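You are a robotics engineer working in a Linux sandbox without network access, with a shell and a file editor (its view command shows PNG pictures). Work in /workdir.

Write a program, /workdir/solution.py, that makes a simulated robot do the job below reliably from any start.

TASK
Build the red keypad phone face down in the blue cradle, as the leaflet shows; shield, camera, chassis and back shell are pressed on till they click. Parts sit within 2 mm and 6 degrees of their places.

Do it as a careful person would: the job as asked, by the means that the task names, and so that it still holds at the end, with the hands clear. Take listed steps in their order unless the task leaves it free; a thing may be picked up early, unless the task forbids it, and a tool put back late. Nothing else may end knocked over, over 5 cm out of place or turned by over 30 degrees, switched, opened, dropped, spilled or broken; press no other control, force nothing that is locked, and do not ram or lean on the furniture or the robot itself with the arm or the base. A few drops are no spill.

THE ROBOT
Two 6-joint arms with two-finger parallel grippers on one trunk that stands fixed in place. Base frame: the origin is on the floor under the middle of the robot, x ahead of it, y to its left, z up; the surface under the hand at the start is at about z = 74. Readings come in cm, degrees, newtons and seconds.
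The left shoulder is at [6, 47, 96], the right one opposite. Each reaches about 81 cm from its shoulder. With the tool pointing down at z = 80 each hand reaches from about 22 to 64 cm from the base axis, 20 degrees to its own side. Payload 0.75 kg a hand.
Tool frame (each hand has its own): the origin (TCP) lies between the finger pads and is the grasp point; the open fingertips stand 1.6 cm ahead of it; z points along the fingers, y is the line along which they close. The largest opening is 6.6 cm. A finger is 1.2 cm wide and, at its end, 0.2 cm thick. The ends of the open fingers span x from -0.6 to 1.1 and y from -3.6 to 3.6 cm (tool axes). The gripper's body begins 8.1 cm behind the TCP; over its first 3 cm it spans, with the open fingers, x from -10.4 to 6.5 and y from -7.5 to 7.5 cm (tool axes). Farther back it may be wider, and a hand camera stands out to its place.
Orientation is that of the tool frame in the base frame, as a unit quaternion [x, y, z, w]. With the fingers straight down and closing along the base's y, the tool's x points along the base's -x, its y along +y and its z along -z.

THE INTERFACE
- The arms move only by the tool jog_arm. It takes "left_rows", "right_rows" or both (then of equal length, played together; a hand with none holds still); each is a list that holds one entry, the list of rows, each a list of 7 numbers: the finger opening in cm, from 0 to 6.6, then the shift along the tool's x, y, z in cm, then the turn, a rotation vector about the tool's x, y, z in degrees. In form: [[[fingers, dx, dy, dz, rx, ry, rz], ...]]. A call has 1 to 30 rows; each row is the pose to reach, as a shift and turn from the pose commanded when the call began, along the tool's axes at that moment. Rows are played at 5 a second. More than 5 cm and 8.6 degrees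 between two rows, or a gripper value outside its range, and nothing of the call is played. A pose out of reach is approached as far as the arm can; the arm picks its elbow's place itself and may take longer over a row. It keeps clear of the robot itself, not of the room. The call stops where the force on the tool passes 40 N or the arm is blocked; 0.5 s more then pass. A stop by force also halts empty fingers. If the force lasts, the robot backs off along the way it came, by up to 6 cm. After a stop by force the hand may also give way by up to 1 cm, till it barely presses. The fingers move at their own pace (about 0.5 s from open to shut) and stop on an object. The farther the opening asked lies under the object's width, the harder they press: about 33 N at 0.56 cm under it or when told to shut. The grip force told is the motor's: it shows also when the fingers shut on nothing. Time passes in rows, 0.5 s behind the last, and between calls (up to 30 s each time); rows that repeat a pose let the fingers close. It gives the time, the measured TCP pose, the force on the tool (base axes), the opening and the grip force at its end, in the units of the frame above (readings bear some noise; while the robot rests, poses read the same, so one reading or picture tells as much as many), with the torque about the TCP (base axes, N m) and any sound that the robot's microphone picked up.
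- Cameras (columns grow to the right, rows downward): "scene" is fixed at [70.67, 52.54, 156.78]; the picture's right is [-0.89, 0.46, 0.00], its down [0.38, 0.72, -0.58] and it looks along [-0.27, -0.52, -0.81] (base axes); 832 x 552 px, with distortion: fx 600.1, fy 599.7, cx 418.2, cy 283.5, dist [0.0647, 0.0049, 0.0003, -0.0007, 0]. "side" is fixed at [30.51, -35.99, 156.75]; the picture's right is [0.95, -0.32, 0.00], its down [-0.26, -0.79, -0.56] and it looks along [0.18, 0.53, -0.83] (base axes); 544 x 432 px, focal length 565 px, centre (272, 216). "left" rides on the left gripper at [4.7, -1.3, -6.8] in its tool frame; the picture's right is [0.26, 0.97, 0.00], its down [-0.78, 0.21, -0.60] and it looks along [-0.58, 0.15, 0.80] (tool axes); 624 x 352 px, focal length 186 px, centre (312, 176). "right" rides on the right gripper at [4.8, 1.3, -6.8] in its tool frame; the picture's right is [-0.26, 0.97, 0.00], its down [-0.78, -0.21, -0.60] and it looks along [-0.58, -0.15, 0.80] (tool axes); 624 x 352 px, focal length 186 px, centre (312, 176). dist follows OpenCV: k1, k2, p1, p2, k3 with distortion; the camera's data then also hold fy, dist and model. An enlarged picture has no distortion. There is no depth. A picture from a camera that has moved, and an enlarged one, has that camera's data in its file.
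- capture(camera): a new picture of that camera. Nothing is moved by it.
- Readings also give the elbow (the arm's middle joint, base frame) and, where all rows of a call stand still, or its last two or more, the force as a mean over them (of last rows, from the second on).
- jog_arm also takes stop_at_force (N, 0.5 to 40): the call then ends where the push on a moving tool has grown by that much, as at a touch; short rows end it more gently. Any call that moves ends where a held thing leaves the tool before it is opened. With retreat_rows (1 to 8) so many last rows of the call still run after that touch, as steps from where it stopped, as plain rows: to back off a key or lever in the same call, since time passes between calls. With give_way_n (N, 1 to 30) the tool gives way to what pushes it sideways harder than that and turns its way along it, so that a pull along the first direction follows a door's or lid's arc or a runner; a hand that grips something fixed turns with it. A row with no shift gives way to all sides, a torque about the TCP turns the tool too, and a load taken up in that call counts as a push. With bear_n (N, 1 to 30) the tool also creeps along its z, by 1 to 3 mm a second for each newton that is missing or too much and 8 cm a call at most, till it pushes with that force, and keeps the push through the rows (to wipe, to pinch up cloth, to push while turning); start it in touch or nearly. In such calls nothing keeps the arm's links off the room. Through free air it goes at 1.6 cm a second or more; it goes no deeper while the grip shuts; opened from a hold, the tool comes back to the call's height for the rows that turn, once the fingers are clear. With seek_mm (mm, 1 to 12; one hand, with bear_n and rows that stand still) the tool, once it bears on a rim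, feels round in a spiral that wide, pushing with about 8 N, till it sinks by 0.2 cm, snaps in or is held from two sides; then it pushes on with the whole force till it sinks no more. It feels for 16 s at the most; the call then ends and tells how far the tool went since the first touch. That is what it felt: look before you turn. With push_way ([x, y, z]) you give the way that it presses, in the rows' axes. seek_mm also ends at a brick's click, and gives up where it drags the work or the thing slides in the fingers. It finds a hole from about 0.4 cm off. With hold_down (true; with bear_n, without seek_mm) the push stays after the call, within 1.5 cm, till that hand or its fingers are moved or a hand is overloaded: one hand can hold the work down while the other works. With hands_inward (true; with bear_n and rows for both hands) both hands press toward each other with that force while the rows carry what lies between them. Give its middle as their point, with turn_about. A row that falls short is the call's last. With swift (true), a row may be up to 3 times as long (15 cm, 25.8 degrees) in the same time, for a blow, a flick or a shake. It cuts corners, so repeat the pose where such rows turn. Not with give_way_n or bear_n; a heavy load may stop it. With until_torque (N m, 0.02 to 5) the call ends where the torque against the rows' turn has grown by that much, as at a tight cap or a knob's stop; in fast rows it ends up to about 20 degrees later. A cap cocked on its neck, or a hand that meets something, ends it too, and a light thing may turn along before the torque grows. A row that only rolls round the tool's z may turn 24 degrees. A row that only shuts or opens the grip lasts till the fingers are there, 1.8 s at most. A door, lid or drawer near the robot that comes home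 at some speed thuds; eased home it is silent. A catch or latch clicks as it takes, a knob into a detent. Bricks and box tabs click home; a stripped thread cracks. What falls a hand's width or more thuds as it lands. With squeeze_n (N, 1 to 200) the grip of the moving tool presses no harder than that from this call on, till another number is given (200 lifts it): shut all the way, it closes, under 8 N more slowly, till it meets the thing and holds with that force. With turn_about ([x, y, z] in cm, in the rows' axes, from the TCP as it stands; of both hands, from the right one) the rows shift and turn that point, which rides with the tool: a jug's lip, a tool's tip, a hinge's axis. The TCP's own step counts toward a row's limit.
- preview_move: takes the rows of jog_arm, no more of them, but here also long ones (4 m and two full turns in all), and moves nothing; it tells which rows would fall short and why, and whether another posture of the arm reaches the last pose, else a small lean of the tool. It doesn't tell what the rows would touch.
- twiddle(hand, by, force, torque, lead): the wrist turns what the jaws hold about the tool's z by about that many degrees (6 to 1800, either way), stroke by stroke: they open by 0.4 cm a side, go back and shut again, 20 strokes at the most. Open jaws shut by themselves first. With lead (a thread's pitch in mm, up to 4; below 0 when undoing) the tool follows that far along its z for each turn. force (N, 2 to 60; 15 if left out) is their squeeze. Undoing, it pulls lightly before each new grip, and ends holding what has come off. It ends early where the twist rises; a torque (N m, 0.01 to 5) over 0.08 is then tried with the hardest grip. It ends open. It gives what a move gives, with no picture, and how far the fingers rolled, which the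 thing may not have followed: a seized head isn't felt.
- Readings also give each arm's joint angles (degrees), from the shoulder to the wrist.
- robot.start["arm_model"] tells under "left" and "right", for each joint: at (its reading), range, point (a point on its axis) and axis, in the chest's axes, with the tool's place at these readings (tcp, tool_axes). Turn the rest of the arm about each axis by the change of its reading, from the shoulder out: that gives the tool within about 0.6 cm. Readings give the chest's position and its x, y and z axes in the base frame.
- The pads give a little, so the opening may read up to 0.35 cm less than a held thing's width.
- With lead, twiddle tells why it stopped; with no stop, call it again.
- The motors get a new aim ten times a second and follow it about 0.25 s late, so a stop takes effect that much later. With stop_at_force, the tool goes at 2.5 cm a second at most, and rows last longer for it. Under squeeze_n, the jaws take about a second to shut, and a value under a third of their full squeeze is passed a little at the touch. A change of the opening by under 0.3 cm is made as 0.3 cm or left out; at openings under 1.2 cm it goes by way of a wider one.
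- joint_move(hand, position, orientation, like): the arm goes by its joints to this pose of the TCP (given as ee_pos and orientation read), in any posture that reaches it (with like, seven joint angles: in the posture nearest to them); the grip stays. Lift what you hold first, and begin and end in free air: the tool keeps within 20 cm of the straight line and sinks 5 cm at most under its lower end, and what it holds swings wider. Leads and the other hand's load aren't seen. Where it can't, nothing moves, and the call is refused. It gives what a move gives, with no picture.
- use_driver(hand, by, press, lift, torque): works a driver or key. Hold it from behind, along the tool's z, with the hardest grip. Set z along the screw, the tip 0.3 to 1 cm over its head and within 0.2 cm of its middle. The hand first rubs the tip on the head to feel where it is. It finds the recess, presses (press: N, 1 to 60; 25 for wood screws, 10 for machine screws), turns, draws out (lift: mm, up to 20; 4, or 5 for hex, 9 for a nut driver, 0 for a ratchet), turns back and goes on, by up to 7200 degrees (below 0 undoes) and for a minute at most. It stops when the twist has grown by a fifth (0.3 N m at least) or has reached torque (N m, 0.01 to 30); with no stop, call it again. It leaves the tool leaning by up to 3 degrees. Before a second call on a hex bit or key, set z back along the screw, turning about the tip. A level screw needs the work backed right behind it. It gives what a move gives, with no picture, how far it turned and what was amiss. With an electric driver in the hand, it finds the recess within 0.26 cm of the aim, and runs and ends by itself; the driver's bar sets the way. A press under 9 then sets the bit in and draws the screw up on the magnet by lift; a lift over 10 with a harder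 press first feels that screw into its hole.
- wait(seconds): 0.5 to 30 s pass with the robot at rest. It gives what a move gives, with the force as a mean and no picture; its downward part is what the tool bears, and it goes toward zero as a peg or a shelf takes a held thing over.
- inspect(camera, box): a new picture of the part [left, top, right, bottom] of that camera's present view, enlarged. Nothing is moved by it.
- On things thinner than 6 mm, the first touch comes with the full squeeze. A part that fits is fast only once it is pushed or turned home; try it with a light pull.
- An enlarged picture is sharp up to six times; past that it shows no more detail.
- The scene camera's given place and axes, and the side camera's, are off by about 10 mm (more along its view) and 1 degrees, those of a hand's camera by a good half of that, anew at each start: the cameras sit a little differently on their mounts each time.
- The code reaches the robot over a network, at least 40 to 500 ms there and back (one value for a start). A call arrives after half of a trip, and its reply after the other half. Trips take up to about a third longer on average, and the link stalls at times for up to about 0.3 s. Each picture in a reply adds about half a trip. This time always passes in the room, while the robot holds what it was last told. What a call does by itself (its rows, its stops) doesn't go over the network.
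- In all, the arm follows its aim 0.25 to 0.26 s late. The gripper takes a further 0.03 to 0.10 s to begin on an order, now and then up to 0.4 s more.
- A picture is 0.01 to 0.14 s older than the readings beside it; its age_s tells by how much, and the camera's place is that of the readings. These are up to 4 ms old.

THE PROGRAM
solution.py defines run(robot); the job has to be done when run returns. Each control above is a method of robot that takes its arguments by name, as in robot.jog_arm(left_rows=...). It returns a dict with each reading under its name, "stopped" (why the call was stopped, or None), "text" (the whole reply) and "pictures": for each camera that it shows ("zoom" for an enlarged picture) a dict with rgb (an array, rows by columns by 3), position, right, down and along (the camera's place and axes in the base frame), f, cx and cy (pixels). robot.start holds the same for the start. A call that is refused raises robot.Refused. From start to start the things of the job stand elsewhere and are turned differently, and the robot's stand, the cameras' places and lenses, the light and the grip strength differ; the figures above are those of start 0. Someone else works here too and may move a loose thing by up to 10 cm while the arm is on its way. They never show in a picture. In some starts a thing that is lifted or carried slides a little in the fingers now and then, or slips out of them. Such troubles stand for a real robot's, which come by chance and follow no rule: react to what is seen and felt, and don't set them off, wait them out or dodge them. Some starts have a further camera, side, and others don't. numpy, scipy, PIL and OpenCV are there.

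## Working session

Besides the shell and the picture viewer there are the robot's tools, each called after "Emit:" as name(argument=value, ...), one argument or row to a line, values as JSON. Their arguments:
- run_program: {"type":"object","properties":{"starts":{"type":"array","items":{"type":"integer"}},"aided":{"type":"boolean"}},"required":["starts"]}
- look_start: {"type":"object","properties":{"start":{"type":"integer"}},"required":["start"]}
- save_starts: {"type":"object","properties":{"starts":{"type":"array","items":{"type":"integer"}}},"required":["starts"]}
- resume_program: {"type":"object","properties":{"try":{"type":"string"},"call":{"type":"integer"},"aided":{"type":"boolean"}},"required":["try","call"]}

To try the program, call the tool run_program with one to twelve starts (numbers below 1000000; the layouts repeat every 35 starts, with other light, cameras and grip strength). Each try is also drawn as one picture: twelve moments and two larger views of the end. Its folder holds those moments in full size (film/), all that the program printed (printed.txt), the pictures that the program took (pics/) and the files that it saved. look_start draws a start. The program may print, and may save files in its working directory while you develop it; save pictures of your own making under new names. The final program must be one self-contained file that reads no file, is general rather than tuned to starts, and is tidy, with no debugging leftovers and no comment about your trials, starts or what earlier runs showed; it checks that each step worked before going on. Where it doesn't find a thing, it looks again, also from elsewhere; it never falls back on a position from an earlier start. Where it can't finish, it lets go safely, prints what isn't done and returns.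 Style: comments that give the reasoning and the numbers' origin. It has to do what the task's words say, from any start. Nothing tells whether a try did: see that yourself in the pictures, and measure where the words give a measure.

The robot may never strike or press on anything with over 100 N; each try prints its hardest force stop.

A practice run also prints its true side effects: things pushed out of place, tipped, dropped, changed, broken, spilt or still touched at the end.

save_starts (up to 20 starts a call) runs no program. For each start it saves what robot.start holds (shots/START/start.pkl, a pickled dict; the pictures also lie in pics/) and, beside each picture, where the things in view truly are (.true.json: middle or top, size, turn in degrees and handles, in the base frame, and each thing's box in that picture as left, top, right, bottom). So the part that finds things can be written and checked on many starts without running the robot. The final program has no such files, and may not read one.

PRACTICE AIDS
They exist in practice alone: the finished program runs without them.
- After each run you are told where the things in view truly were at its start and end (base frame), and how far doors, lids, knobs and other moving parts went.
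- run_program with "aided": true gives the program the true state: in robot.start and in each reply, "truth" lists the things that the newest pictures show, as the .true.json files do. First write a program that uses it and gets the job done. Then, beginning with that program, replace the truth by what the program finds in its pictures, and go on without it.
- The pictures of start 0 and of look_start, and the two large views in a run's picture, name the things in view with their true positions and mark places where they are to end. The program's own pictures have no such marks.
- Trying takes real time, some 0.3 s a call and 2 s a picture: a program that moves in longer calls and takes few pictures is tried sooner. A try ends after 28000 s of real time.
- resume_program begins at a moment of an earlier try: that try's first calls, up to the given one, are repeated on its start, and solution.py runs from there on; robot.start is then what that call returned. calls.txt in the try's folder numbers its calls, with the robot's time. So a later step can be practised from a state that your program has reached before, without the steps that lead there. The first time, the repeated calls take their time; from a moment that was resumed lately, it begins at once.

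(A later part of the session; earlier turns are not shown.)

```bash
cd /workdir; cat src/f_scene.py
```

```text
from e_space import *

# ---------------------------------------------------------------- the scene


def misfit(seen, expected, slack):
    """How badly seen tones fit the expected ones, up to 4 (a different thing). Shade can darken anything."""
    off = seen - expected
    bright = off[..., 0] / np.where(off[..., 0] < 0, slack[..., 0] + 0.15, 0.7 * slack[..., 0])
    # Glare and the camera's tone curve change the strength of a tint more than its hue.
    power = expected[..., 1] ** 2 + expected[..., 2] ** 2
    paler = (off[..., 1] * expected[..., 1] + off[..., 2] * expected[..., 2]) ** 2 / (power + 1.2)
    return np.minimum(0.5 * bright ** 2 + 0.5 * (off[..., 1] ** 2 + off[..., 2] ** 2 - paler) / slack[..., 1] ** 2, 4)


def weigh(offsets, matches, expected, deviation):
    """Blend the candidates of each edge near its expected offset: the offset, and how sure it is."""
    weights = matches * np.exp(-0.5 * ((offsets - expected[:, None]) / np.reshape(deviation, (-1, 1))) ** 2)
    total = weights.sum(1)
    return (weights * offsets).sum(1) / np.maximum(total, 1e-9), total / (total + 0.15)


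def track(views, T, doubt, reaches):
    """Fit a pose that carries the camera to the edges of things that stay put, seeking them within fewer pixels each
    round. views(T) lists the Edges to be expected. Gives the share of them found, the pose and its covariance."""
    start, prior = T, np.linalg.inv(doubt)
    for reach in reaches:
        batches = [(-edges.leverage(T[:3, 3]), *edges.search(reach), edges.weight) for edges in views(T)]
        slopes, offsets, matches, trust = map(np.concatenate, zip(*batches))
        # Where several edges compete, a point would only hold the fit back.
        clear = trust * (matches[:, 0] / (matches.sum(1) + 1e-9)) ** 2
        step = np.zeros(6)
        for width in np.geomspace(0.7 * reach, max(0.9, reach / 5), 8):
            targets, sure = weigh(offsets, matches, slopes @ step, width)
            weighted = slopes.T * (sure * clear / (3 * width ** 2))
            covariance = np.linalg.inv(prior + weighted @ slopes)
            step = covariance @ (weighted @ targets - prior @ difference(T, start))
        T = nudged(T, step)
    return np.sum(sure * trust) / (trust.sum() + 20), T, covariance


def on_bench(points):
    return (points[..., 0] > -24) & (points[..., 0] < 15.5) & (np.abs(points[..., 1]) < 31.5)


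def in_cradle(point):
    return bool(abs(point[0]) < 7.5 and abs(point[1]) < 3.5)


class Backdrop:
    """What a picture should show of the known things, set against what it does show."""

    STEP = 4

    def __init__(self, picture, camera, things, cast):
        self.picture, self.camera = picture, camera
        shape = picture.size[::-1] // self.STEP
        rays = picture.rays(lattice(*map(np.arange, shape))[:, ::-1] * self.STEP + (self.STEP - 1) / 2)
        hits = Hits(things, camera, rays)
        downward = np.maximum(-rays @ camera[2, :3], 1e-3)
        depth = np.minimum(hits.depth, camera[2, 3] / downward)
        self.points, self.expected = carry(camera, rays * depth[:, None]), hits.tones
        # The fingers are bulkier than their model toward their roots.
        fingers = (hits.paint == PAINT_NAMES.index("finger")).reshape(shape).astype(np.uint8)
        roots = cv2.dilate(fingers * (depth.reshape(shape) < 5), np.ones((11, 11), np.uint8))
        self.open = (fingers | roots).ravel() == 0
        self.usable = self.open & on_bench(self.points)
        coarse = tones(cv2.resize(picture.soft, shape[::-1], interpolation=cv2.INTER_AREA)).reshape(-1, 3)
        # Exposure and colour cast are the common offset of all tones. An enlargement shows too little to tell it.
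        self.cast = np.median((coarse - hits.tones)[self.usable], 0) if picture.whole and self.usable.any() else cast
        self.seen = tones(picture.soft) - np.float32(self.cast)
        expected, slack, self.depth, self.valid, self.on_part = (
            np.repeat(np.repeat(layer.reshape(*shape, *layer.shape[1:]), self.STEP, 0), self.STEP, 1).astype(np.float32)
            for layer in (hits.tones, PAINT_SLACK[hits.paint], np.where(self.open, depth, 0), self.usable, hits.thing > 0))
        # The model's edges may lie a few pixels off, so the best of the nearby tones counts.
        moves = [(0, 0), (0, 3), (0, -3), (3, 0), (-3, 0)]
        self.strange = np.min([misfit(self.seen, np.roll(expected, m, (0, 1)), np.roll(slack, m, (0, 1))) for m in moves], 0)
        # Parts bear print and small fittings that their models leave out, so a mismatch on them says less.
        self.layers = np.dstack([self.seen, self.strange * (1 - 0.45 * self.on_part)])

    def _lookup(self, image, pixels):
        pixels = pixels.astype(np.float32)
        return cv2.remap(image, pixels[..., 0], pixels[..., 1], cv2.INTER_LINEAR)

    def spots(self, part):
        """Places where something of the part's colours and size lies that the model doesn't explain, best first."""
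        shares = np.bincount(part.paints, part.areas * (1 + 2 * (part.normals[:, 2] > 0.9)))
        paints = np.flatnonzero(shares > 0.05 * shares.sum())
        fits = np.min([misfit(self.seen, PAINT_TONES[k], PAINT_SLACK[k]) for k in paints], 0)
        gain = np.maximum(self.strange - fits, 0) * self.valid * (1 - 0.7 * self.on_part)
        across = np.sqrt(part.size[0] * part.size[1]) * self.picture.f / np.percentile(self.depth[self.valid > 0], 30)
        response = cv2.GaussianBlur(gain, (0, 0), 0.35 * across) - cv2.GaussianBlur(gain, (0, 0), 0.9 * across)
        peaks = (response == cv2.dilate(response, np.ones((int(across) + 1,) * 2, np.uint8))) & (response > 0.1) & (self.valid > 0)
        rows, columns = np.nonzero(peaks)
        points = carry(self.camera, self.picture.rays(np.c_[columns, rows]) * self.depth[rows, columns, None])
        return points[np.argsort(-response[rows, columns] / (1 + length(points - part.centre()) / 25))]

    def support(self, part, poses):
        """For poses of a part: how much better the picture is explained with it there, per area of the part."""
        views = inverse(self.camera) @ poses
        points = carry(views, part.points)
        normals = part.normals @ np.swapaxes(views[..., :3, :3], -1, -2)
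        pixels = self.picture.pixels(points)
        found = self._lookup(self.layers, pixels)
        shown = self._lookup(self.depth, pixels) > points[..., 2] - 0.4
        expected = shaded(np.broadcast_to(part.paints, shown.shape), poses[..., 2, :3] @ part.normals.T)
        gain = found[..., 3] - misfit(found[..., :3], expected, PAINT_SLACK[part.paints])
        # The share of the picture that each point stands for, scaled to the distance of the first pose.
        areas = part.areas * np.maximum(-np.sum(normals * points, -1), 0) * points[0, :, 2].mean() ** 2 / np.maximum(points[..., 2], 5) ** 3
        return np.sum(gain * areas * shown, -1) / part.area

    def resting(self, part, spot, relief):
        """The likeliest ways for the part to lie near a spot, as (support, pose, whether it lies flat on a face)."""
        def judge(poses, flat):
            poses, margin, ledge = relief.rest(part, poses, 0.03 if flat else 0.1)
            # A part stays only where its middle is over the points that it touches, and leans only on a ledge.
            unlikely = 2 * np.clip(-0.1 - margin, 0, 0.5) + 0.7 * ((ledge < 0.1) & (not flat))
            return self.support(part, np.vstack([anchor[None], poses]))[1:] - unlikely, poses

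        reach, centred = 0.12 * part.size[0] + 0.08, shift(*-part.middle)
        middle = spot + unit(self.camera[:3, 3] - spot) * part.size[2]
        anchor, count = pose(place=middle) @ centred, 400
        leaning = spin(0, DICE.uniform(10, 70, 2 * count) * min(1, 3 / part.size[0])) @ spin(2, DICE.uniform(0, 360, 2 * count))
        kinds = [(np.eye(4), True, 0), (spin(0, 180), True, 0.25 if part.small else 0.6), (leaning, False, 0.15)]
        if part.small:
            kinds.append((spin(0, 90) @ spin(2, 90 * DICE.integers(4, size=count)), True, 0.15))
        found = []
        for attitude, flat, oddness in kinds:
            draws = max(count, np.size(attitude) // 16)
            seeds = pose(place=middle + DICE.normal(0, reach, (draws, 3))) @ spin(2, DICE.uniform(0, 360, draws)) @ attitude @ centred
            if not flat and not part.small:
                # A large part leans only a little, and so looks much like one of the flat poses found so far.
                steps = DICE.normal(0, 1, (2, count, 6)) * [0.4, 0.4, 0, 10, 10, 6]
                seeds = np.vstack([nudged(entry[1], some, carry(entry[1], part.middle)) for entry, some in zip(found, steps)])
            values, seeds = judge(seeds, flat)
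            for _ in range(2):
                seed = seeds[values.argmax()]
                doubt = spread(reach / 2, reach / 2, 0, [0 if flat else min(10, 25 / part.size[0])] * 2, 10)
                about = carry(seed, part.middle)
                step, value = climb(lambda steps: judge(nudged(seed, steps, about), flat)[0], np.zeros(6), doubt, 6, 120)
                found.append((value - oddness, judge(nudged(seed, step[None], about), flat)[1][0], flat))
                values[length(difference(seeds, seed)[:, 3:]) < 60] = -9
        return sorted(found, key=lambda entry: -entry[0])


class Scene:
    """Where the parts are, kept up to date from the hand cameras."""

    # Between two looks a part near the hand may have been nudged; this also lets the nearest view outweigh older ones.
    DRIFT = spread(0.03, 0.03, 0.005, 0.1, 0.1, 0.4)
    LYING = spread(0.1, 0.1, 0.015, 0.3, 0.3, 3)
    LOOSE = spread(0.1, 0.1, 0.1, 5, 5, 5)

    def __init__(self):
        self.bench, self.parts = kit()
        self.shares, self.evidence, self.agreement = {}, {}, 0

    def things(self, *but):
        return [self.bench] + [part for part in self.parts if part.known and part.grip is None and part not in but]

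    def snapshot(self):
        return self.shares, self.evidence, [(part.pose, part.grip, part.spread) for part in self.parts]

    def restore(self, snapshot):
        self.shares, self.evidence, states = snapshot
        for part, state in zip(self.parts, states):
            part.pose, part.grip, part.spread = state

    def backdrop(self, arm, picture, tool, *but):
        riders = [thing for thing in arm.riders(tool) if thing not in but]
        backdrop = Backdrop(picture, tool @ arm.mount, self.things(*but) + riders, arm.cast)
        arm.cast = backdrop.cast
        return backdrop

    def align(self, arm, picture, doubt, tries):
        """The tool's rough pose and its covariance, from the best of fits that start within the doubt about it."""
        things, reach = self.things(), np.sqrt(np.diag(doubt)[:3].max()) * picture.f / 8

        def views(tool):
            return [Edges(picture, tool @ arm.mount, things + arm.riders(tool), range(len(things)))]

        starts = DICE.multivariate_normal(np.zeros(6), 0.6 * doubt, tries) * (np.arange(tries) > 0)[:, None]
        reaches = [pixels for pixels in (30, 22, 15, 10, 6, 3) if pixels < 4 * reach + 7]
        _, tool, covariance = max((track(views, start, doubt, reaches) for start in nudged(arm.tool, starts)), key=lambda fit: fit[0])
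        return tool, 4 * covariance

    def fit(self, arm, pictures, tool, doubt):
        """Fit the tool's pose and the parts' poses to the edges in pictures from one place; the first is a whole view.
        Notes for each thing in view what share of its edges was found, and returns the tool's pose."""
        things = self.things() + arm.riders(tool)
        used = [k for k, thing in enumerate(things) if thing not in arm.fingers]
        free = [thing for thing in things if isinstance(thing, Part)]
        column = {thing: slice(7 * k + 6, 7 * k + 12) for k, thing in enumerate(free)}
        covariance = np.zeros((7 * len(free) + 6,) * 2)
        covariance[:6, :6] = doubt
        for part in free:
            near = length(part.centre() - tool[:3, 3]) < 6 + part.size[0] / 2
            covariance[column[part], column[part]] = part.spread + self.DRIFT * (1 if near else 0.05)
            # Blur and shade change a part's seeming size by some 0.2 mm, which must not be taken for distance.
            covariance[column[part].stop, column[part].stop] = (0.025 / part.size[:2].mean()) ** 2
        prior, gone = np.linalg.inv(covariance), np.zeros(len(covariance))
        # The arm creeps a little between the pictures.
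        creeps = [inverse(arm.tool) @ arm.tool_at(picture.joints) for picture in pictures]
        for count in (1, len(pictures), len(pictures)):
            batches = []
            for picture, creep in zip(pictures[:count], creeps):
                arm.riders(tool @ creep)
                edges = Edges(picture, tool @ creep @ arm.mount, things, used)
                slopes = np.zeros((len(edges.thing), len(prior)))
                slopes[:, :6] = -edges.leverage(tool[:3, 3])
                for part in free:
                    own = edges.thing == things.index(part)
                    slopes[own, column[part]] = edges.leverage(part.pose[:3, 3])[own]
                    slopes[own, column[part].stop] = np.sum(edges.gain[own] * (edges.world[own] - part.centre()), 1)
                    slopes[own, :6] *= part is not arm.held
                deviation = np.clip(np.sqrt(np.sum(slopes @ covariance * slopes, 1)), 1.2, 9)
                offsets, matches = edges.search(int(2.5 * deviation.max(initial=1)))
                batches.append((slopes, offsets, matches, deviation, edges.weight, edges.thing))
            slopes, offsets, matches, deviation, trust, owner = map(np.concatenate, zip(*batches))
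            step = np.zeros(len(prior))
            for narrowing in np.linspace(1, 0, 6):
                width = deviation ** narrowing
                targets, sure = weigh(offsets, matches, slopes @ step, width)
                # Neighbouring points share their errors, so each counts as a third.
                weighted = slopes.T * (sure * trust / (3 * width ** 2))
                covariance = np.linalg.inv(prior + weighted @ slopes)
                step = covariance @ (weighted @ targets - prior @ gone)
            gone += step
            gone[12::7] = 0
            arm.riders(tool)
            for part in free:
                part.pose = nudged(part.pose, step[column[part]])
            if arm.held:
                arm.held.grip = inverse(tool) @ arm.held.pose
            tool = nudged(tool, step[:6])
            posterior, covariance = covariance, 4 * covariance
        arm.riders(tool)
        for part in free:
            part.spread = posterior[column[part], column[part]]
        totals, hits = (np.bincount(owner, weights, len(things)) for weights in (trust, trust * sure))
        self.shares = {thing: hit / total for thing, hit, total in zip(things, hits, totals) if total > 8}
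        self.evidence = dict(zip(things, hits - 0.7 * (totals - hits)))
        still = [thing is not arm.held for thing in things]
        self.agreement = hits @ still / (totals @ still + 10)
        return tool

    def look(self, arm, point=None, across=None):
        """Take the whole view and, if wanted, an enlargement at a point of the scene; update the arm and the parts."""
        pictures = [arm.picture()]
        if point is not None:
            pictures.append(arm.picture(carry(inverse(arm.tool), point), across))
        before, doubt = self.snapshot(), arm.tool_spread()
        # A right fit finds 0.5 to 0.9 of the expected edges. One at the low end stands only after a wider search.
        for wider, tries, enough in ((0, 1 + int(5 * np.sqrt(doubt[0, 0])), 0.55), (1, 20, 0.45)):
            tool = self.fit(arm, pictures, *self.align(arm, pictures[0], doubt + wider * spread(np.ones(3), np.full(3, 2)), tries))
            if self.agreement > enough:
                arm.learn(tool)
                return pictures
            self.restore(before)
        return None

    def refind(self, arm, part, pictures):
        """Search close by for a part that has settled, or slid in the fingers, farther than its edges can be followed.
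        The result stands only if clearly more of the part's edges are found with it."""
        tool, before, share, evidence = arm.tool, self.snapshot(), self.shares.get(part, 0), self.evidence[part]
        backdrop, about = self.backdrop(arm, pictures[-1], tool, part), part.centre()
        doubt = np.r_[np.full(3, 0.2), np.full(3, min(12, 25 / part.size[0]))]
        if part is arm.held:
            about, doubt = carry(tool, TIP), np.array([0.25, 0.02, 0.25, 1, 12, 1])
        axes = np.kron(np.eye(2), tool[:3, :3] if part is arm.held else np.eye(3))

        def merit(steps):
            poses = np.vstack([part.pose[None], nudged(part.pose, steps @ axes.T, about)])
            return backdrop.support(part, poses)[1:] - 0.03 * length(steps / doubt) ** 2

        part.pose = nudged(part.pose, axes @ climb(merit, np.zeros(6), spread(doubt), 9)[0], about)
        if part is arm.held:
            part.grip = inverse(tool) @ part.pose
        part.spread = self.LOOSE / 2
        self.fit(arm, pictures, tool, arm.tool_spread())
        if self.shares.get(part, 0) < share + 0.08 or self.evidence[part] < evidence:
            self.restore(before)

    def settle(self, arm, part, pictures, level, floating=False):
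        """Try whether a part lies as level and as high as another pose. The dark gaps and shadows round a small part
        can make it seem larger, and so nearer and askew; the plain reading stands unless the pictures speak against it."""
        before, share = self.snapshot(), self.shares.get(part, 0)
        eye, seen = carry(inverse(level) @ arm.tool, arm.mount[:3, 3]), inverse(level) @ part.pose
        top = carry(seen, part.high * UP)
        top = eye + (top - eye) * (part.high[2] - eye[2]) / (top[2] - eye[2])
        part.pose, part.spread = level @ shift(top[0], top[1], 0) @ spin(2, heading(seen)), self.LYING
        self.fit(arm, pictures, arm.tool, arm.tool_spread())
        if self.shares.get(part, 0) < (0.5 if floating else max(share - 0.08, 0.45)):
            self.restore(before)

    def orient(self, arm, part, pictures, like):
        """Once a part's outline is placed, its small marks tell its ends and its faces apart. If they don't, or if
        it has been fitted, it is taken to be turned as in another pose, or else upright."""
        turns = spin(2, np.arange(0, 360, 90 if np.ptp(part.size[:2]) < 0.25 * part.size[0] else 180))
        turns = np.vstack([turns, spin(0, 180) @ turns]) if part.small else turns
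        ways = part.pose @ pose(place=part.middle) @ turns @ pose(place=-part.middle)
        merits = self.backdrop(arm, pictures[-1], arm.tool, part).support(part, ways)
        alike = np.sum(ways[:, :3, :3] * like[:3, :3], (1, 2))
        best = np.argmax(merits + (0.3 if part.fitted else 0.025) * alike + 0.03 * ways[:, 2, 2])
        part.pose = part.twin(ways[best], like)
        if best:
            part.spread = part.spread + self.LYING
            self.fit(arm, pictures, arm.tool, arm.tool_spread())

    def review(self, arm, part, pictures, like=None):
        """Weigh the readings of a lying part that its edges alone leave open."""
        self.orient(arm, part, pictures, part.pose if like is None else like)
        if length(part.pose[:3, 3] - part.goal()[:3, 3]) < 0.6 and tilt(part.pose) < 30:
            self.settle(arm, part, pictures, part.goal())
        elif part.small and tilt(part.pose) < 20:
            level = pose(place=part.pose[:3, 3]) @ spin(2, heading(part.pose))
            (rests, level), (_, margin), _ = Relief(self.things(part), -0.05).rest(part, np.array([part.pose, level]), 0.03)
            if margin > 0 and (tilt(part.pose) > 1 or abs((part.pose - level)[2, 3]) > 0.03):
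                self.settle(arm, part, pictures, level, (part.pose - rests)[2, 3] > 0.1)

    def guesses(self, backdrop, part, spot, relief):
        """The poses worth a close check for a part near a spot, as (pose, whether it lies flat), best first."""
        found = backdrop.resting(part, spot, relief)[:1]
        if found[0][0] > 0.3 and not part.small:
            # The spot may have been anywhere on a large part.
            found += backdrop.resting(part, carry(found[0][1], part.middle), relief)[:1]
        if in_cradle(spot):
            # The relief knows no holes and no sloping rims, and the crowded phone lends a part much less support.
            own = np.array([part.pose, part.twin(part.goal(), part.pose)])
            found += zip(backdrop.support(part, own), own, (False, True))
        found = [entry for entry in found if entry[0] > (0.12 if in_cradle(entry[1][:3, 3]) else 0.8)]
        return [entry[1:] for entry in sorted(found, key=lambda entry: -entry[0])[:1 + 2 * in_cradle(spot)]]

    def find(self, arm, part, whole):
        """Search a whole view for a part that is not where it was thought to be, and check each candidate closely."""
        before, part.known, tool = part.pose, False, arm.tool_at(whole.joints)
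        relief, spots = Relief(self.things(), -0.05), list(self.backdrop(arm, whole, tool).spots(part)[:3])
        if in_cradle(part.centre()) and whole.inside(whole.pixels(carry(inverse(tool @ arm.mount), part.centre())), 40):
            spots.insert(0, part.centre())
        for spot in spots:
            pictures = [whole, arm.picture(carry(inverse(arm.tool), spot), 2 + 1.3 * part.size[0])]
            for guess, flat in self.guesses(self.backdrop(arm, pictures[1], arm.tool), part, spot, relief):
                state = self.snapshot()
                part.pose, part.known = guess, True
                for _ in range(2):
                    part.spread = self.LYING if flat else self.LOOSE
                    self.fit(arm, pictures, arm.tool, arm.tool_spread())
                if self.shares.get(part, 0) < 0.6 and not flat:
                    self.refind(arm, part, pictures)
                self.review(arm, part, pictures, before)
                if self.shares.get(part, 0) > 0.5:
                    return True
                self.restore(state)
                part.known = False
        return False


def calibrate_mount(arm):
    """Find how the camera sits on the gripper, from pictures of the fingers at three openings."""
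    shots = []
    for opening in (1.5, 4.0, OPEN):
        arm.grip(opening, 1)
        shots += [(arm.gap, picture) for picture in (arm.picture(), arm.picture(TIP, 2 + opening / 2))]
    stated, doubt = arm.read_mount, spread(np.full(3, 0.7), np.full(3, 0.5))

    def views(some):
        def edges(mount):
            for arm.gap, picture in some:
                yield Edges(picture, mount, arm.riders(np.eye(4)), [0, 1], 4)
        return edges

    # The camera is off most along its view, so the fit starts from several places on that line.
    rough = max((track(views(shots[::2]), stated @ shift(0, 0, along), doubt, (24, 10, 4)) for along in (0, -0.8, 0.8, -1.8, 1.8)),
                key=lambda fit: fit[0])[1]
    share, arm.mount, _ = track(views(shots), rough, doubt, (8, 3))
    return share
```

```bash
cd /workdir; cat src/g_plan.py; cat src/dev.py; cat mk.py
```

```text
from f_scene import *

# ---------------------------------------------------------------- planning
# Each choice gets a cost: about 1 for a mild drawback, infinite where it can't be done.

DOWN = spin(1, 180)  # the tool pointing down and closing along y
SPARE = 0.36  # the least opening beyond a part's width: the gripper makes no change under 0.3 cm
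TIP_CORNERS = np.array([[-0.19, 0, 1.6], [0.82, 0, 1.6]])
TURN = 40  # the cost of each quarter turn that a part lacks to be upright, as each takes one more handling


def above(T, height):
    return shift(0, 0, height) @ T


def leaning(way, pitch):
    """The tool with its closing line level, turned to a heading and with its tips swung that way."""
    return spin(2, way) @ spin(1, -np.asarray(pitch)) @ DOWN


def grip_width(part, grasps):
    return np.ptp(grasps[..., :3, 1] @ (part.hull if part.small else part.body.corners).T, axis=-1)


def is_square(part, grasps):
    """Whether the fingers close on two opposite sides of the part."""
    line = np.abs(grasps[..., :3, 1])
    return (line[..., 2] < 0.12) & ((line[..., :2].min(-1) < 0.12) | (part.period == 0))


def grasps_for(part, at, rough=False):
    """Tool poses in the part's frame that pinch it as it lies at a pose, and how poor each hold is. A proper hold is
    square to two of its sides. A rough one closes in any level direction, to get the part out of a corner."""
    pad = lattice(np.arange(-0.4, 1, 0.06), [0], np.arange(0.03, 0.6, 0.06))
    pad = pad[(pad[:, 0] > -0.19 - 0.36 * pad[:, 2]) & (pad[:, 0] < 0.82 + 0.2 * pad[:, 2])] * [1, 1, -1] + [0, 0, 1.6]
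    ways = spin(2, np.arange(0, 360, 90 if part.period and not rough else 20))
    grasps, costs = [np.zeros((0, 4, 4))], [np.zeros(0)]
    for way in pose(at[:3, :3].T) @ ways if rough else ways:
        corners, up = carry(inverse(way), part.hull if rough else part.body.corners), (at @ way)[2, :3]
        if np.ptp(corners[:, 1]) > OPEN - 0.8 or abs(up[1]) > 0.65:
            continue
        # The flat stretch of the side that a finger meets, and its outline as seen along the closing line, with up up.
        side = corners if rough else corners[corners[:, 1] > corners[:, 1].max() - 0.05]
        level = spin(1, np.degrees(np.arctan2(up[0], up[2])))
        outline = carry(inverse(level), side)
        low, high = outline.min(0), outline.max(0)
        half = max((high[0] - low[0]) / 2 - 0.3, 0.15)
        deepest = high[2] - carry(inverse(level), corners)[:, 2].min()
        bites = [bite for bite in (0.17, 0.22, 0.28, 0.35, 0.45, 0.6, 0.8, 1.1) if bite < deepest + 0.05]
        pitch, bite, along = lattice(np.arange(-44, 53, 4), bites, np.linspace(-half, half, 2 * int(half / 0.9) + 3)).T
        tools = leaning(0, pitch)
        tools[:, 2, 3] = high[2] - bite - carry(tools, TIP_CORNERS)[..., 2].min(1)
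        pads = carry(tools, pad)
        low_enough = pads[..., 2] < high[2]
        tools[:, 0, 3] = (low[0] + high[0]) / 2 + along - np.sum(pads[..., 0] * low_enough, 1) / low_enough.sum(1)
        middle = (corners.min(0) + corners.max(0)) / 2
        tools = shift(0, middle[1], 0) @ level @ tools
        pads = carry(tools, pad)[..., ::2]
        touch = np.all((pads > side.min(0)[::2]) & (pads < side.max(0)[::2]), -1)
        area = touch.sum(1) * 0.06 ** 2
        lever = np.sum((pads[..., 0] - middle[0]) * touch, 1) / np.maximum(touch.sum(1), 1)
        aside = touch @ (pad[:, 0] - TIP[0]) / np.maximum(touch.sum(1), 1)
        cost = 1.5 * np.log(0.2 / np.clip(area, 1e-3, 0.2)) + (lever / min(4, part.size[0] / 1.5)) ** 2
        cost += np.minimum((aside / 0.17) ** 2, 3 + np.abs(aside) / 0.17) + (up[1] / 0.3) ** 2
        grasps.append((way @ tools)[area > 0.03])
        costs.append(cost[area > 0.03])
    return np.concatenate(grasps), np.concatenate(costs)


def some_of(costs, count):
    """Indices of a varied choice among the possible ones, cheap ones more often."""
    order = np.argsort(costs + 1.5 * DICE.gumbel(size=len(costs)))[:count]
    return order[np.isfinite(costs[order])]


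class Planner:
    """Weighs the ways to handle one part among the things that lie around it."""

    def __init__(self, scene, part):
        self.scene, self.part = scene, part
        things = scene.things(part)
        self.tight, self.roomy, self.wide = (Relief(things, margin) for margin in (0.05, 0.25, 1.2))
        self.bare, self.graze, self.sequels = Relief([scene.bench]), -0.03, {}

    def posture(self, arm, tools, least=1.2):
        """Cost of the arm's posture and of the camera's slant; the gripper's body must be clear."""
        room = np.minimum(arm.room(tools), arm.room(above(tools, 3)))
        slant = angle(tools[..., :3, :3] @ (TIP - arm.mount[:3, 3]), -UP)
        costs = np.where((room > least) & (tilt(tools) > 126), (np.maximum(10 - room, 0) / 6) ** 2
                         + (slant / 50) ** 2 + ((180 - tilt(tools)) / 60) ** 2, np.inf)
        able = np.isfinite(costs)
        if able.any():
            clear = -self.wide.depth(tools[able], BODY_POINTS)
            costs[able] += np.where(clear > 0.3, (np.maximum(1.8 - clear, 0) / 1.2) ** 2, np.inf)
        return costs

    def overlap(self, relief, tools, widths, spare=SPARE):
        """How much too low the fingers are for closing or opening at these poses."""
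        depths, widths = np.zeros(len(tools)), np.round(widths, 1)
        for width in np.unique(widths):
            depths[widths == width] = relief.depth(tools[widths == width], finger_points(width, width + spare))
        return depths

    def handling(self, arm, places, grasps, fall, least=1.2):
        """Cost of picking the part up at poses or, where it may be let fall by so many cm, of putting it down there."""
        tools = places @ grasps
        costs = self.posture(arm, tools, least)
        able = np.isfinite(costs)
        tools, widths = tools[able], np.broadcast_to(grip_width(self.part, grasps), able.shape)[able]
        low = self.overlap(self.tight, tools, widths)
        if fall:
            costs[able] += np.where(low < fall, (np.maximum(low + 0.03, 0) / (0.36 * fall)) ** 2, np.inf)
        else:
            cramped = self.overlap(self.roomy, tools, widths) > 0
            costs[able] += np.where(low < self.graze, cramped + (np.clip(low + 0.1, 0, 0.3) / 0.08) ** 2, np.inf)
        return costs

    def seating(self, arm, grasps, least=1.2):
        """For each grasp: the cost of setting the part in its place, and the best way to offer it.
        The fingers may stop on a pocket's wall, as long as the part has reached the wall's sloping rim by then;
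        to press the part home, they should stay well above the wall."""
        offers, costs = self.part.offers()
        goal = above(self.part.goal(), -0.11 * self.part.pressed_in_hand)
        costs = costs[:, None] + self.handling(arm, goal @ offers[:, None], grasps, 0.25, least)
        return np.where(is_square(self.part, grasps), costs.min(0), np.inf), offers[costs.argmin(0)]

    def spots(self, count):
        """Free places on the mats and the empty stands where the part would lie flat and firmly."""
        part, tries = self.part, 1500
        places = shift(DICE.uniform(-9, 11, tries), DICE.uniform(7, 26, tries) * DICE.choice(SIDES, tries), 0)
        places = places @ spin(2, DICE.uniform(-180, 180, tries))
        places, margin, _ = map(np.concatenate, zip(*(self.bare.rest(part, some, 0.03) for some in np.split(places, 10))))
        places = places[(margin > 0.2 * part.size[:2].min()) & (np.abs(places[:, 2, 3] - (MAT + STAND) / 2) < 0.36)]
        if part.small:
            # A small part may topple as it is let go, so the ground must be level all round.
            around = self.bare.at(carry(places, np.c_[circle(0, 0, 1.2 + part.size[0]), np.zeros(20)]))
            places = places[np.ptp(around, axis=1) < 0.01]
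        return places[(self.wide if part.small else self.roomy).depth(places, part.hull * 1.05) < 0.03][:count]

    def turnings(self, grasps):
        """For each of some leans of the hand and each grasp: how the part would be held over level ground,
        the quarter turns that it would still lack to be upright once let go, and the cost."""
        part, pitches = self.part, np.arange(-44, 53, 2)[:, None]
        attitudes = leaning(0, pitches) @ pose(np.swapaxes(grasps[:, :3, :3], 1, 2))
        up, slope = attitudes[..., 2, :3], tilt(attitudes)
        # It stays on its side while its middle is over that side; 7 degrees are kept in hand for the jolt.
        across = np.ptp(unit(up * [1, 1, 0] + [1e-6, 0, 0]) @ part.hull.T, axis=-1)
        reach = np.degrees(np.arctan(np.ptp(part.solids[0].corners[:, 2]) / across))
        lacking = sum(0.5 + 0.5 * np.tanh((slope + 7 - limit) / 6) for limit in (90 - reach, 90 + reach))
        askew = np.abs(slope - 90 * np.round(lacking))
        tips = np.einsum("pgi,gki->pgk", up, carry(grasps, TIP_CORNERS)).min(-1)
        fall = np.maximum((up @ part.hull.T).min(-1) - tips, 0)
        costs = TURN * lacking + (askew * max(1.5, part.size[0]) / 30) ** 2 + (fall / 0.3) ** 2 + ((pitches - 4) / 37) ** 6
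        return attitudes, np.round(lacking), costs

    def grounded(self, attitudes):
        """The part in these attitudes, with its middle over the origin and its lowest point on the ground."""
        middles, lowest = carry(attitudes, self.part.middle), carry(attitudes, self.part.hull)[..., 2].min(-1)
        return shift(-middles[..., 0], -middles[..., 1], -lowest) @ attitudes

    def onward(self, arms, places):
        """The least cost of the next handling, if the part rests at these poses with one and the same face up."""
        face = tuple(np.round(places[0, 2, :3], 1) + 0)
        if face not in self.sequels:
            grasps, holds = grasps_for(self.part, places[0])
            if face[2] < 0.9 and len(grasps):
                holds = holds + self.turnings(grasps)[2].min(0)
            self.sequels[face] = []
            for arm in arms:
                few = some_of(holds, 6000 // len(self.part.offers()[0]))
                costs = holds[few] + (self.seating(arm, grasps[few])[0] if face[2] > 0.9 else 0)
                chosen = some_of(costs, 60)
                self.sequels[face].append((arm, grasps[few][chosen], costs[chosen]))
        costs = [np.min(costs + self.handling(arm, places[:, None], grasps, 0), 1, initial=np.inf)
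                 for arm, grasps, costs in self.sequels[face]]
        return np.minimum(np.min(costs, 0), TURN * (1.75 - face[2]))

    def detour(self, arms, choices):
        """The best way to lay the part down for a fresh hold, for a part that is askew or out of one arm's reach.
        choices holds (arm, grasps, costs); the answer is (cost, arm, grasp, place)."""
        options = [(arm, grasps, costs, *self.turnings(grasps)) for arm, grasps, costs in choices]
        best = (np.inf, None, None, None)
        for attempt in range(6):
            spots = self.spots(80)
            for arm, grasps, costs, attitudes, lacking, turning in options * (len(spots) > 0):
                # Later rounds also try cheaper turns, which may be the only ones that the arm can make.
                lean, hold = np.unravel_index(some_of((costs + turning).ravel() / 3 ** (attempt // 2), 70), turning.shape)
                held = attitudes[lean, hold]
                places = spots[:, None] @ self.grounded(spin(2, -heading(held)) @ held)
                totals = costs[hold] + turning[lean, hold] + self.handling(arm, places, grasps[hold], 0.7)
                chosen, totals = totals.argmin(1), totals.min(1)
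                places, turns = places[np.arange(len(spots)), chosen], lacking[lean, hold][chosen, None]
                # The face that will come to lie on top, and the pose once the part has tipped there.
                faces = np.where(turns == 1, unit(places[:, 2, :3] * [1, 1, 0]), (1 - turns) * UP)
                normals = np.einsum("nij,nj->ni", places[:, :3, :3], faces)
                tipped = pose(turn(unit(np.cross(normals, UP)) * angle(normals, UP)[:, None]) @ places[:, :3, :3])
                rests = pose(place=spots[:, :3, 3]) @ self.grounded(tipped)
                hopeful = totals < min(best[0], totals.min() + 12)
                for face in np.unique(np.round(faces[hopeful], 1), axis=0):
                    alike = np.flatnonzero(hopeful & (length(faces - face) < 0.1))
                    sums = totals[alike] + self.onward(arms, rests[alike])
                    if sums.min() < best[0]:
                        k = alike[sums.argmin()]
                        best = (sums.min(), arm, grasps[hold[chosen[k]]], places[k])
            if attempt and best[0] < min((costs + turning).min() for _, _, costs, _, _, turning in options) + 20:
                break
        return best

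    def first_hold(self, arms, tried, bearable):
        """The arm and the grasp with which to pick the part up. tried holds the tool poses of earlier attempts;
        a direct way to the part's place is taken if its cost is bearable. For a part that lies hemmed in,
        rough holds are weighed as well, and at last those where a finger grazes something."""
        part, offers, easiest = self.part, [], np.inf
        for rough, self.graze in ((False, -0.03), (True, -0.03), (False, 0.3), (True, 0.3)):
            grasps, holds = grasps_for(part, part.pose, rough)
            for tool in tried:
                off = difference(part.pose @ grasps, tool)
                holds = holds + 4 * np.exp(-length(off[:, :3]) - length(off[:, 3:]) / 20)
            choices = []
            for arm in arms:
                costs = holds + 10 * rough + self.handling(arm, part.pose, grasps, 0)
                able = some_of(costs, 3000)
                if len(able):
                    choices.append((arm, grasps[able], costs[able]))
                    easiest = min(easiest, costs.min())
                if len(able) and not rough:
                    few = some_of(costs, 6000 // len(part.offers()[0]))
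                    totals = costs[few] + self.seating(arm, grasps[few])[0]
                    offers.append((totals.min(), arm, grasps[few][totals.argmin()]))
            if choices and not any(offer[0] < bearable for offer in offers):
                offers.append(self.detour(arms, choices)[:3])
            offers = [offer for offer in offers if np.isfinite(offer[0])]
            if offers and easiest < 14:
                break
        if not offers:
            raise Trouble(f"no hand can take hold of the {part.name} where it lies")
        return min(offers, key=lambda offer: offer[0])[1:]

    def push(self, arms, point):
        """The arm and the tool pose for pressing on a point with the lowest edge of the shut fingertips."""
        way, pitch = lattice(np.arange(0, 360, 10), np.arange(-40, 41, 4)).T
        edges = TIP_CORNERS.mean(0) + np.clip(pitch / 8, -1, 1)[:, None] * np.diff(TIP_CORNERS, axis=0) / 2
        tools = pose(place=point) @ leaning(way, pitch) @ pose(place=-edges)
        cramped = self.roomy.depth(tools, finger_points(0)) > -0.1
        costs = np.array([self.posture(arm, tools) + (pitch / 20) ** 2 + 5 * cramped for arm in arms])
        which, best = np.unravel_index(costs.argmin(), costs.shape)
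        if not np.isfinite(costs[which, best]):
            raise Trouble(f"no hand can press on the {self.part.name}")
        return arms[which], tools[best], edges[best]

    def viewpoint(self, arm, point, distance, whim):
        """A tool pose from which a point shows clear of the fingers, nearly from above; and its cost."""
        aim = carry(arm.mount, distance * unit([0, -0.35, 1]))
        tools = pose(place=point) @ leaning(*lattice(np.arange(0, 360, 15), np.arange(-40, 41, 10)).T) @ pose(place=-aim)
        slant = angle(tools[:, :3, :3] @ (aim - arm.mount[:3, 3]), -UP)
        clear = self.wide.depth(tools, np.vstack([BODY_POINTS, finger_points(OPEN)[::5]])) < -3
        costs = ((slant - 18) / 15) ** 2 + length(arm.joints_for(tools) - arm.joints) / 100 + whim * DICE.random(len(tools))
        costs = np.where(clear & (arm.room(tools) > 5), costs, np.inf)
        return costs.min(), tools[costs.argmin()]
# dev wrapper: logging, overlays, snapshots, resume
import os
os.environ['OPENBLAS_NUM_THREADS']='1'; os.environ['OMP_NUM_THREADS']='1'
import sys,time,pickle,traceback,functools,json,glob,re
import h_job,f_scene,d_arm,g_plan
from h_job import *
cv2.setNumThreads(1)
np.set_printoptions(precision=2,suppress=True,linewidth=220)
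NAMES={'front housing':'housing','display module':'display','rubber keypad':'keypad','earpiece capsule':'earpiece','blue microphone':'microphone','green main board':'board','processor shield':'shield','camera module':'camera','brass buzzer motor':'buzzer','grey chassis':'chassis','round loudspeaker':'loudspeaker','white torch lamp':'lamp','yellow battery':'battery','red back shell':'shell'}
class G: f=None; calls=0; t=0; n=0; B=None; depth=0; truth={}; stops=[]
def log(*a):
    if G.f: print(f'[{G.calls} {G.t:.0f}]'+' '*G.depth,*a,file=G.f,flush=True)
def fmt(T): return f'({T[0,3]:.2f} {T[1,3]:.2f} {T[2,3]:.2f} h{heading(T):.1f} t{tilt(T):.1f})'
class Proxy:
    def __init__(s,r): s._r=r; s.start=r.start; s.Refused=r.Refused
    def __getattr__(s,n):
        f=getattr(s._r,n)
        def g(**k):
            r=G.reply=f(**k); G.calls+=1; G.t=r.get('t',G.t)
            if r.get('stopped'): log('STOPPED',r['stopped']); G.stops.append(G.calls)
            extra=[l for l in r['text'].split('\n') if not re.match(r'(t:|left_|right_|chest|left joints|right joints|truth)',l)] if n not in('capture','inspect') else []
            extra=[l for l in extra if not l.startswith('stop')]
            if extra: log('TEXT',' | '.join(extra)[:400])
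            for t in r.get('truth') or []:
                if isinstance(t,dict) and t.get('name') in NAMES: G.truth[NAMES[t['name']]]=t
            return r
        return g
def state(B):
    return dict(parts=[(p.pose,p.grip,p.spread,p.known) for p in B.scene.parts],active=B.active and B.active.hand,
        fitted=[p.name for p in B.scene.parts if p.fitted],misc=(B.taken_from,B.hold_seen),
        arms=[{**{k:v for k,v in vars(a).items() if k not in('robot','fingers','held','reply','whole')},'held':a.held and a.held.name} for a in B.arms])
def restore(B,st):
    P={p.name:p for p in B.scene.parts}
    for p,s in zip(B.scene.parts,st['parts']): p.pose,p.grip,p.spread,p.known=s
    for a,s in zip(B.arms,st['arms']): vars(a).update({k:v for k,v in s.items() if k!='band'}); a.held=P.get(s['held'])
    B.active=next((a for a in B.arms if a.hand==st['active']),None); [setattr(p,'fitted',p.name in st['fitted']) for p in B.scene.parts]; B.taken_from,B.hold_seen=st.get('misc',(None,False))
def overlay(S,arm,pic,tool):
    tool=tool@inverse(arm.tool)@arm.tool_at(pic.joints); things=S.things()+arm.riders(tool)
    E=Edges(pic,tool@arm.mount,things,range(len(things)),spacing=5); im=(255*(pic.rgb[...,::-1]/255.)**0.7).astype(np.uint8).copy()
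    if len(E.thing):
        off,m=E.search(3); w=weigh(off,m,np.zeros(len(m)),1.2)[1]
        for p,x in zip(E.pixel,w): cv2.circle(im,tuple(int(16*v) for v in p),12,(0,255,0) if x>.5 else (255,0,255),-1,cv2.LINE_AA,4)
    return im
def pack(p):
    return dict(png=cv2.imencode('.jpg',p.rgb,[cv2.IMWRITE_JPEG_QUALITY,98,cv2.IMWRITE_JPEG_SAMPLING_FACTOR,cv2.IMWRITE_JPEG_SAMPLING_FACTOR_444])[1],f=p.f,centre=p.centre,read_pose=p.read_pose,joints=p.joints)
def unpack(d):
    T=d['read_pose']; p=Picture(dict(rgb=cv2.imdecode(d['png'],1),f=d['f'],cx=d['centre'][0]+.5,cy=d['centre'][1]+.5,right=T[:3,0],down=T[:3,1],along=T[:3,2],position=T[:3,3]),d['f']<200); p.joints=d['joints']; return p
def wrap(cls,name,before=None,after=None,indent=True):
    f=getattr(cls,name)
    @functools.wraps(f)
    def g(*a,**k):
        c=before(*a,**k) if before else None; G.depth+=indent
        try: r=f(*a,**k)
        finally: G.depth-=indent
        if after: after(c,r,*a,**k)
        return r
    setattr(cls,name,g)
def install():
    def fit_b(S,arm,pics,tool,doubt,*a): return state(G.B),arm.held and arm.held.grip
    def fit_a(c,r,S,arm,pics,tool,doubt,*a):
        if sys._getframe(2).f_code.co_name=='refind' and S.shares.get(sys._getframe(2).f_locals['part'],0)<sys._getframe(2).f_locals['share']+0.08: return
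        G.n+=1; near=[p for p in S.parts if p in S.shares and length(p.centre()-r[:3,3])<7]
        log(f'fit#{G.n} {arm.hand[0]} agr{S.agreement:.2f} inn',difference(r,arm.tool),' '.join(f'{p.name[:5]}{S.shares[p]:.2f}' for p in near),*(('grip',difference(arm.held.grip,c[1])) if arm.held else ()))
        im=np.hstack([overlay(S,arm,p,r) for p in pics]); arm.riders(r)
        cv2.imwrite(f'look/{G.n:03}.jpg',cv2.putText(im,str(G.n),(4,16),0,.55,(0,255,255)),[cv2.IMWRITE_JPEG_QUALITY,88])
        pickle.dump(dict(state=c[0],hand=arm.hand,pics=[pack(p) for p in pics],tool=tool,doubt=doubt,out=r),open(f'look/{G.n:03}.pkl','wb'))
    wrap(Scene,'fit',fit_b,fit_a)
    def rest_a(c,r,bd,part,spot,relief):
        log('resting',part.name,spot,' '.join(f'{v:.2f}{fmt(T)}' for v,T,_ in r[:3]))
        G.n+=1; pickle.dump(dict(state=state(G.B),hand=G.B.active.hand,pics=[pack(bd.picture)],part=part.name,spot=spot),open(f'look/{G.n:03}r.pkl','wb'))
    wrap(Backdrop,'resting',None,rest_a)
    wrap(Scene,'find',None,lambda c,r,S,arm,p,w,*a: log('find',p.name,r,fmt(p.pose)))
    wrap(Scene,'refind',lambda S,a,p,*x: p.pose,lambda c,r,S,a,p,*x: log('refind',p.name,difference(p.pose,c)) if c is not p.pose else None)
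    wrap(Scene,'settle',lambda S,a,p,*x: (p.pose,S.shares.get(p,0)),lambda c,r,S,a,p,*x: log('settle',p.name,'was',difference(c[0],p.twin(p.goal(),c[0])),f'{c[1]:.2f}','kept' if c[0] is p.pose else f'now {S.shares.get(p,0):.2f}'))
    wrap(h_job,'calibrate_mount',None,lambda c,r,arm: log('mount',round(r,2),difference(arm.mount,arm.read_mount)))
    wrap(Builder,'hunt',lambda B,p,*x: log('hunt',p.name))
    def pick_b(B,arm,p,g):
        pickle.dump(state(B),open(f'state_{G.calls}.pkl','wb')); t=p.pose@g; log('PICK',p.name,fmt(p.pose),arm.hand,f'lean{180-tilt(t):.0f} camlow{t[2,0]<0} room{float(arm.room(t)):.1f} tip',carry(g,TIP),f'z{carry(g,TIP_CORNERS)[:,2].min():.2f} w{grip_width(p,g):.2f}')
    wrap(Builder,'pick',pick_b,lambda c,r,B,arm,p,g: log('picked',bool(arm.held),p.known,'gap',arm.gap,*(('vs plan',difference(inverse(p.grip),g)) if arm.held else ())))
    def put_b(B,arm,place,precise):
        p=arm.held; log('PUT',p.name,fmt(place()),precise,f'room{float(arm.room(place()@inverse(p.grip))):.1f}'); return p
    def put_a(p,r,B,arm,place,precise): log('put done' if not arm.held else 'put REPLAN',precise,p.known,fmt(p.pose),'off',difference(p.pose,p.twin(p.goal() if precise else place(),p.pose)))
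    wrap(Builder,'put',put_b,put_a)
    a0=Builder.aim
    def aim(B,arm,place,planned):
        try: r=a0(B,arm,place,planned)
        except Stopped: log('put REPLAN',difference(arm.held.grip,planned),B.hold_seen); raise
        log('aim',difference(arm.held.pose,arm.held.twin(place(),arm.held.pose)),'raised',round((r@arm.held.grip)[2,3]-place()[2,3],2)); return r
    Builder.aim=aim
    wrap(Builder,'check',None,lambda c,r,B,arm,p,*x: r or log('CHECK FAILED',p.name,B.scene.shares.get(p)))
    wrap(Scene,'look',None,lambda c,r,S,*x: r or log('LOOK FAILED'),False)
    wrap(Scene,'orient',lambda S,a,p,*x: p.pose,lambda c,r,S,a,p,*x: log('ORIENT',p.name,fmt(c),'->',fmt(p.pose)) if length(difference(p.twin(p.pose,c),c)[3:])>30 else None)
    wrap(Builder,'confirm',lambda B,ps: log('confirm'),lambda c,r,B,ps: log('confirmed',*[f'{p.name}:{p.known}{difference(p.pose,p.twin(p.goal(),p.pose))[:3]}' for p in ps]))
    f0=Builder.land
    def land(*a): r=f0(*a); log('land' if r else 'land CAUGHT',carry(a[0].tool,TIP)-carry(a[1],TIP)); return r
    Builder.land=staticmethod(land)
    wrap(Builder,'press',lambda B,p: (pickle.dump(state(B),open(f'state_{G.calls}.pkl','wb')),log('PRESS',p.name)),lambda c,r,B,p: log('pressed',[a.snaps for a in B.arms],'off',difference(p.pose,p.twin(p.goal(),p.pose))))
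    wrap(Arm,'edge',lambda a,goal,*x,**k: goal-carry(a.tool,TIP),lambda c,r,a,goal,*x,**k: log('edge want',c,'miss',carry(a.tool,TIP)-goal,'F',G.reply[a.hand+'_ft_force']))
    wrap(Arm,'straight',None,lambda c,r,a,T,*x,**k: log('straight miss',difference(a.tool,T),'band',a.band_offset))
    wrap(Arm,'grip',lambda a,*x,**k: carry(a.tool,TIP),lambda c,r,a,o,*x,**k: log('grip',round(float(o),2),'gap',a.gap,'force',G.reply[a.hand+'_grasp_force'],'moved',carry(a.tool,TIP)-c))
    def jog_a(c,r,a,cmds,**k):
        if sys._getframe(2).f_code.co_name=='bear_down': log('bear tip',carry(a.tool,TIP),'F',G.reply[a.hand+'_ft_force'])
        pickle.dump(dict(call=G.calls,hand=a.hand,t=G.t,before=c[0],cmd0=a.linkage.backward(c[1]),band=c[2],cmds=a.linkage.backward(cmds),after=a.joints,ok=r,opt=k,why=sys._getframe(2).f_code.co_name,F=G.reply[a.hand+'_ft_force'],held=a.held and a.held.name),G.moves); G.moves.flush()
    G.moves=open('moves.pkl','wb'); wrap(Arm,'jog',lambda a,*x,**k:(a.joints,a.command,a.band_offset.copy()),jog_a,False)
    def part_b(B,p):
        log('=====',p.name); pickle.dump(state(B),open(f'state_{G.calls}.pkl','wb'))
    wrap(Builder,'fit',part_b)
    wrap(Builder,'survey',None,lambda c,r,B: compare(B))
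def main(robot,script,resume=None):
    os.makedirs('look',exist_ok=True); G.f=open('log.txt','w'); install(); t0=time.time()
    P=Proxy(robot)
    if resume: P.start=pickle.load(open(os.path.dirname(resume)+'/start.pkl','rb'))
    pickle.dump(dict(P.start),open('start.pkl','wb'))
    B=G.B=Builder(P)
    if resume:
        restore(B,pickle.load(open(resume,'rb'))); G.calls=int(re.findall(r'state_(\d+)',resume)[0])
    try: script(B)
    except Exception: print(''.join(traceback.format_exc().splitlines(True)[-5:])[-500:]); log(traceback.format_exc())
    pickle.dump(state(B),open(f'state_{G.calls}.pkl','wb'))
    print(f'calls {G.calls} t {G.t:.0f} real {time.time()-t0:.0f} cpu {time.process_time():.0f} stops {G.stops} fitted {sum(p.fitted for p in B.scene.parts)}')
def layout_truth(s):
    T={}
    for f in glob.glob(f'/workdir/shots/{s%35}/pics/*.true.json'):
        for t in json.load(open(f))['things']:
            if t['name'] in NAMES: T[NAMES[t['name']]]=t
    h=T['housing']['centre']; o=np.array([min((46.5,51.5),key=lambda v:abs(v+6.5-h[0])),min((12,7,2,-3),key=lambda v:abs(v+10-h[1])),74])
    return T,o
def compare(B):
    T,o=layout_truth(int(re.findall(r'start(\d+)',os.getcwd())[0])); bad=[]
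    for p in B.scene.parts:
        if p.name not in T: continue
        t=T[p.name]; d=p.centre()-(np.array(t['centre'])-o); dy=wrapped(heading(p.pose)-t['yaw']-90,p.period) if p.period else 0
        line=f"{p.name} {p.known} d{d} yaw{dy:.0f} tilt{tilt(p.pose):.0f}/{t['tilt']}"; log(line)
        if not p.known or length(d)>.2 or abs(tilt(p.pose)-t['tilt'])>4 or abs(dy)>3: bad.append(line)
    print('survey:',bad or 'ok')
# usage: mk.py  -> dev stub, whole job;  mk.py part,part,... [state.pkl]  -> dev stub that fits these parts only
import sys,os
if len(sys.argv)==1:
    body='''    try: B.build()
    except dev.Trouble as t: print('TROUBLE',t); dev.log('TROUBLE',t)
    B.insist(B.finish)'''; r=None
else:
    names=sys.argv[1].split(','); r=os.path.abspath(sys.argv[2]) if len(sys.argv)>2 else None
    body=f'''    if {r is None}: B.survey()
    for p in B.scene.parts:
        if p.name in {names}: B.fit(p); p.fitted=True
    B.insist(B.finish)'''
open('/workdir/solution.py','w').write(f'''import sys; sys.path.insert(0,'/workdir/src')
import dev
def script(B):
{body}
def run(robot): dev.main(robot,script,{r!r})
''')
```

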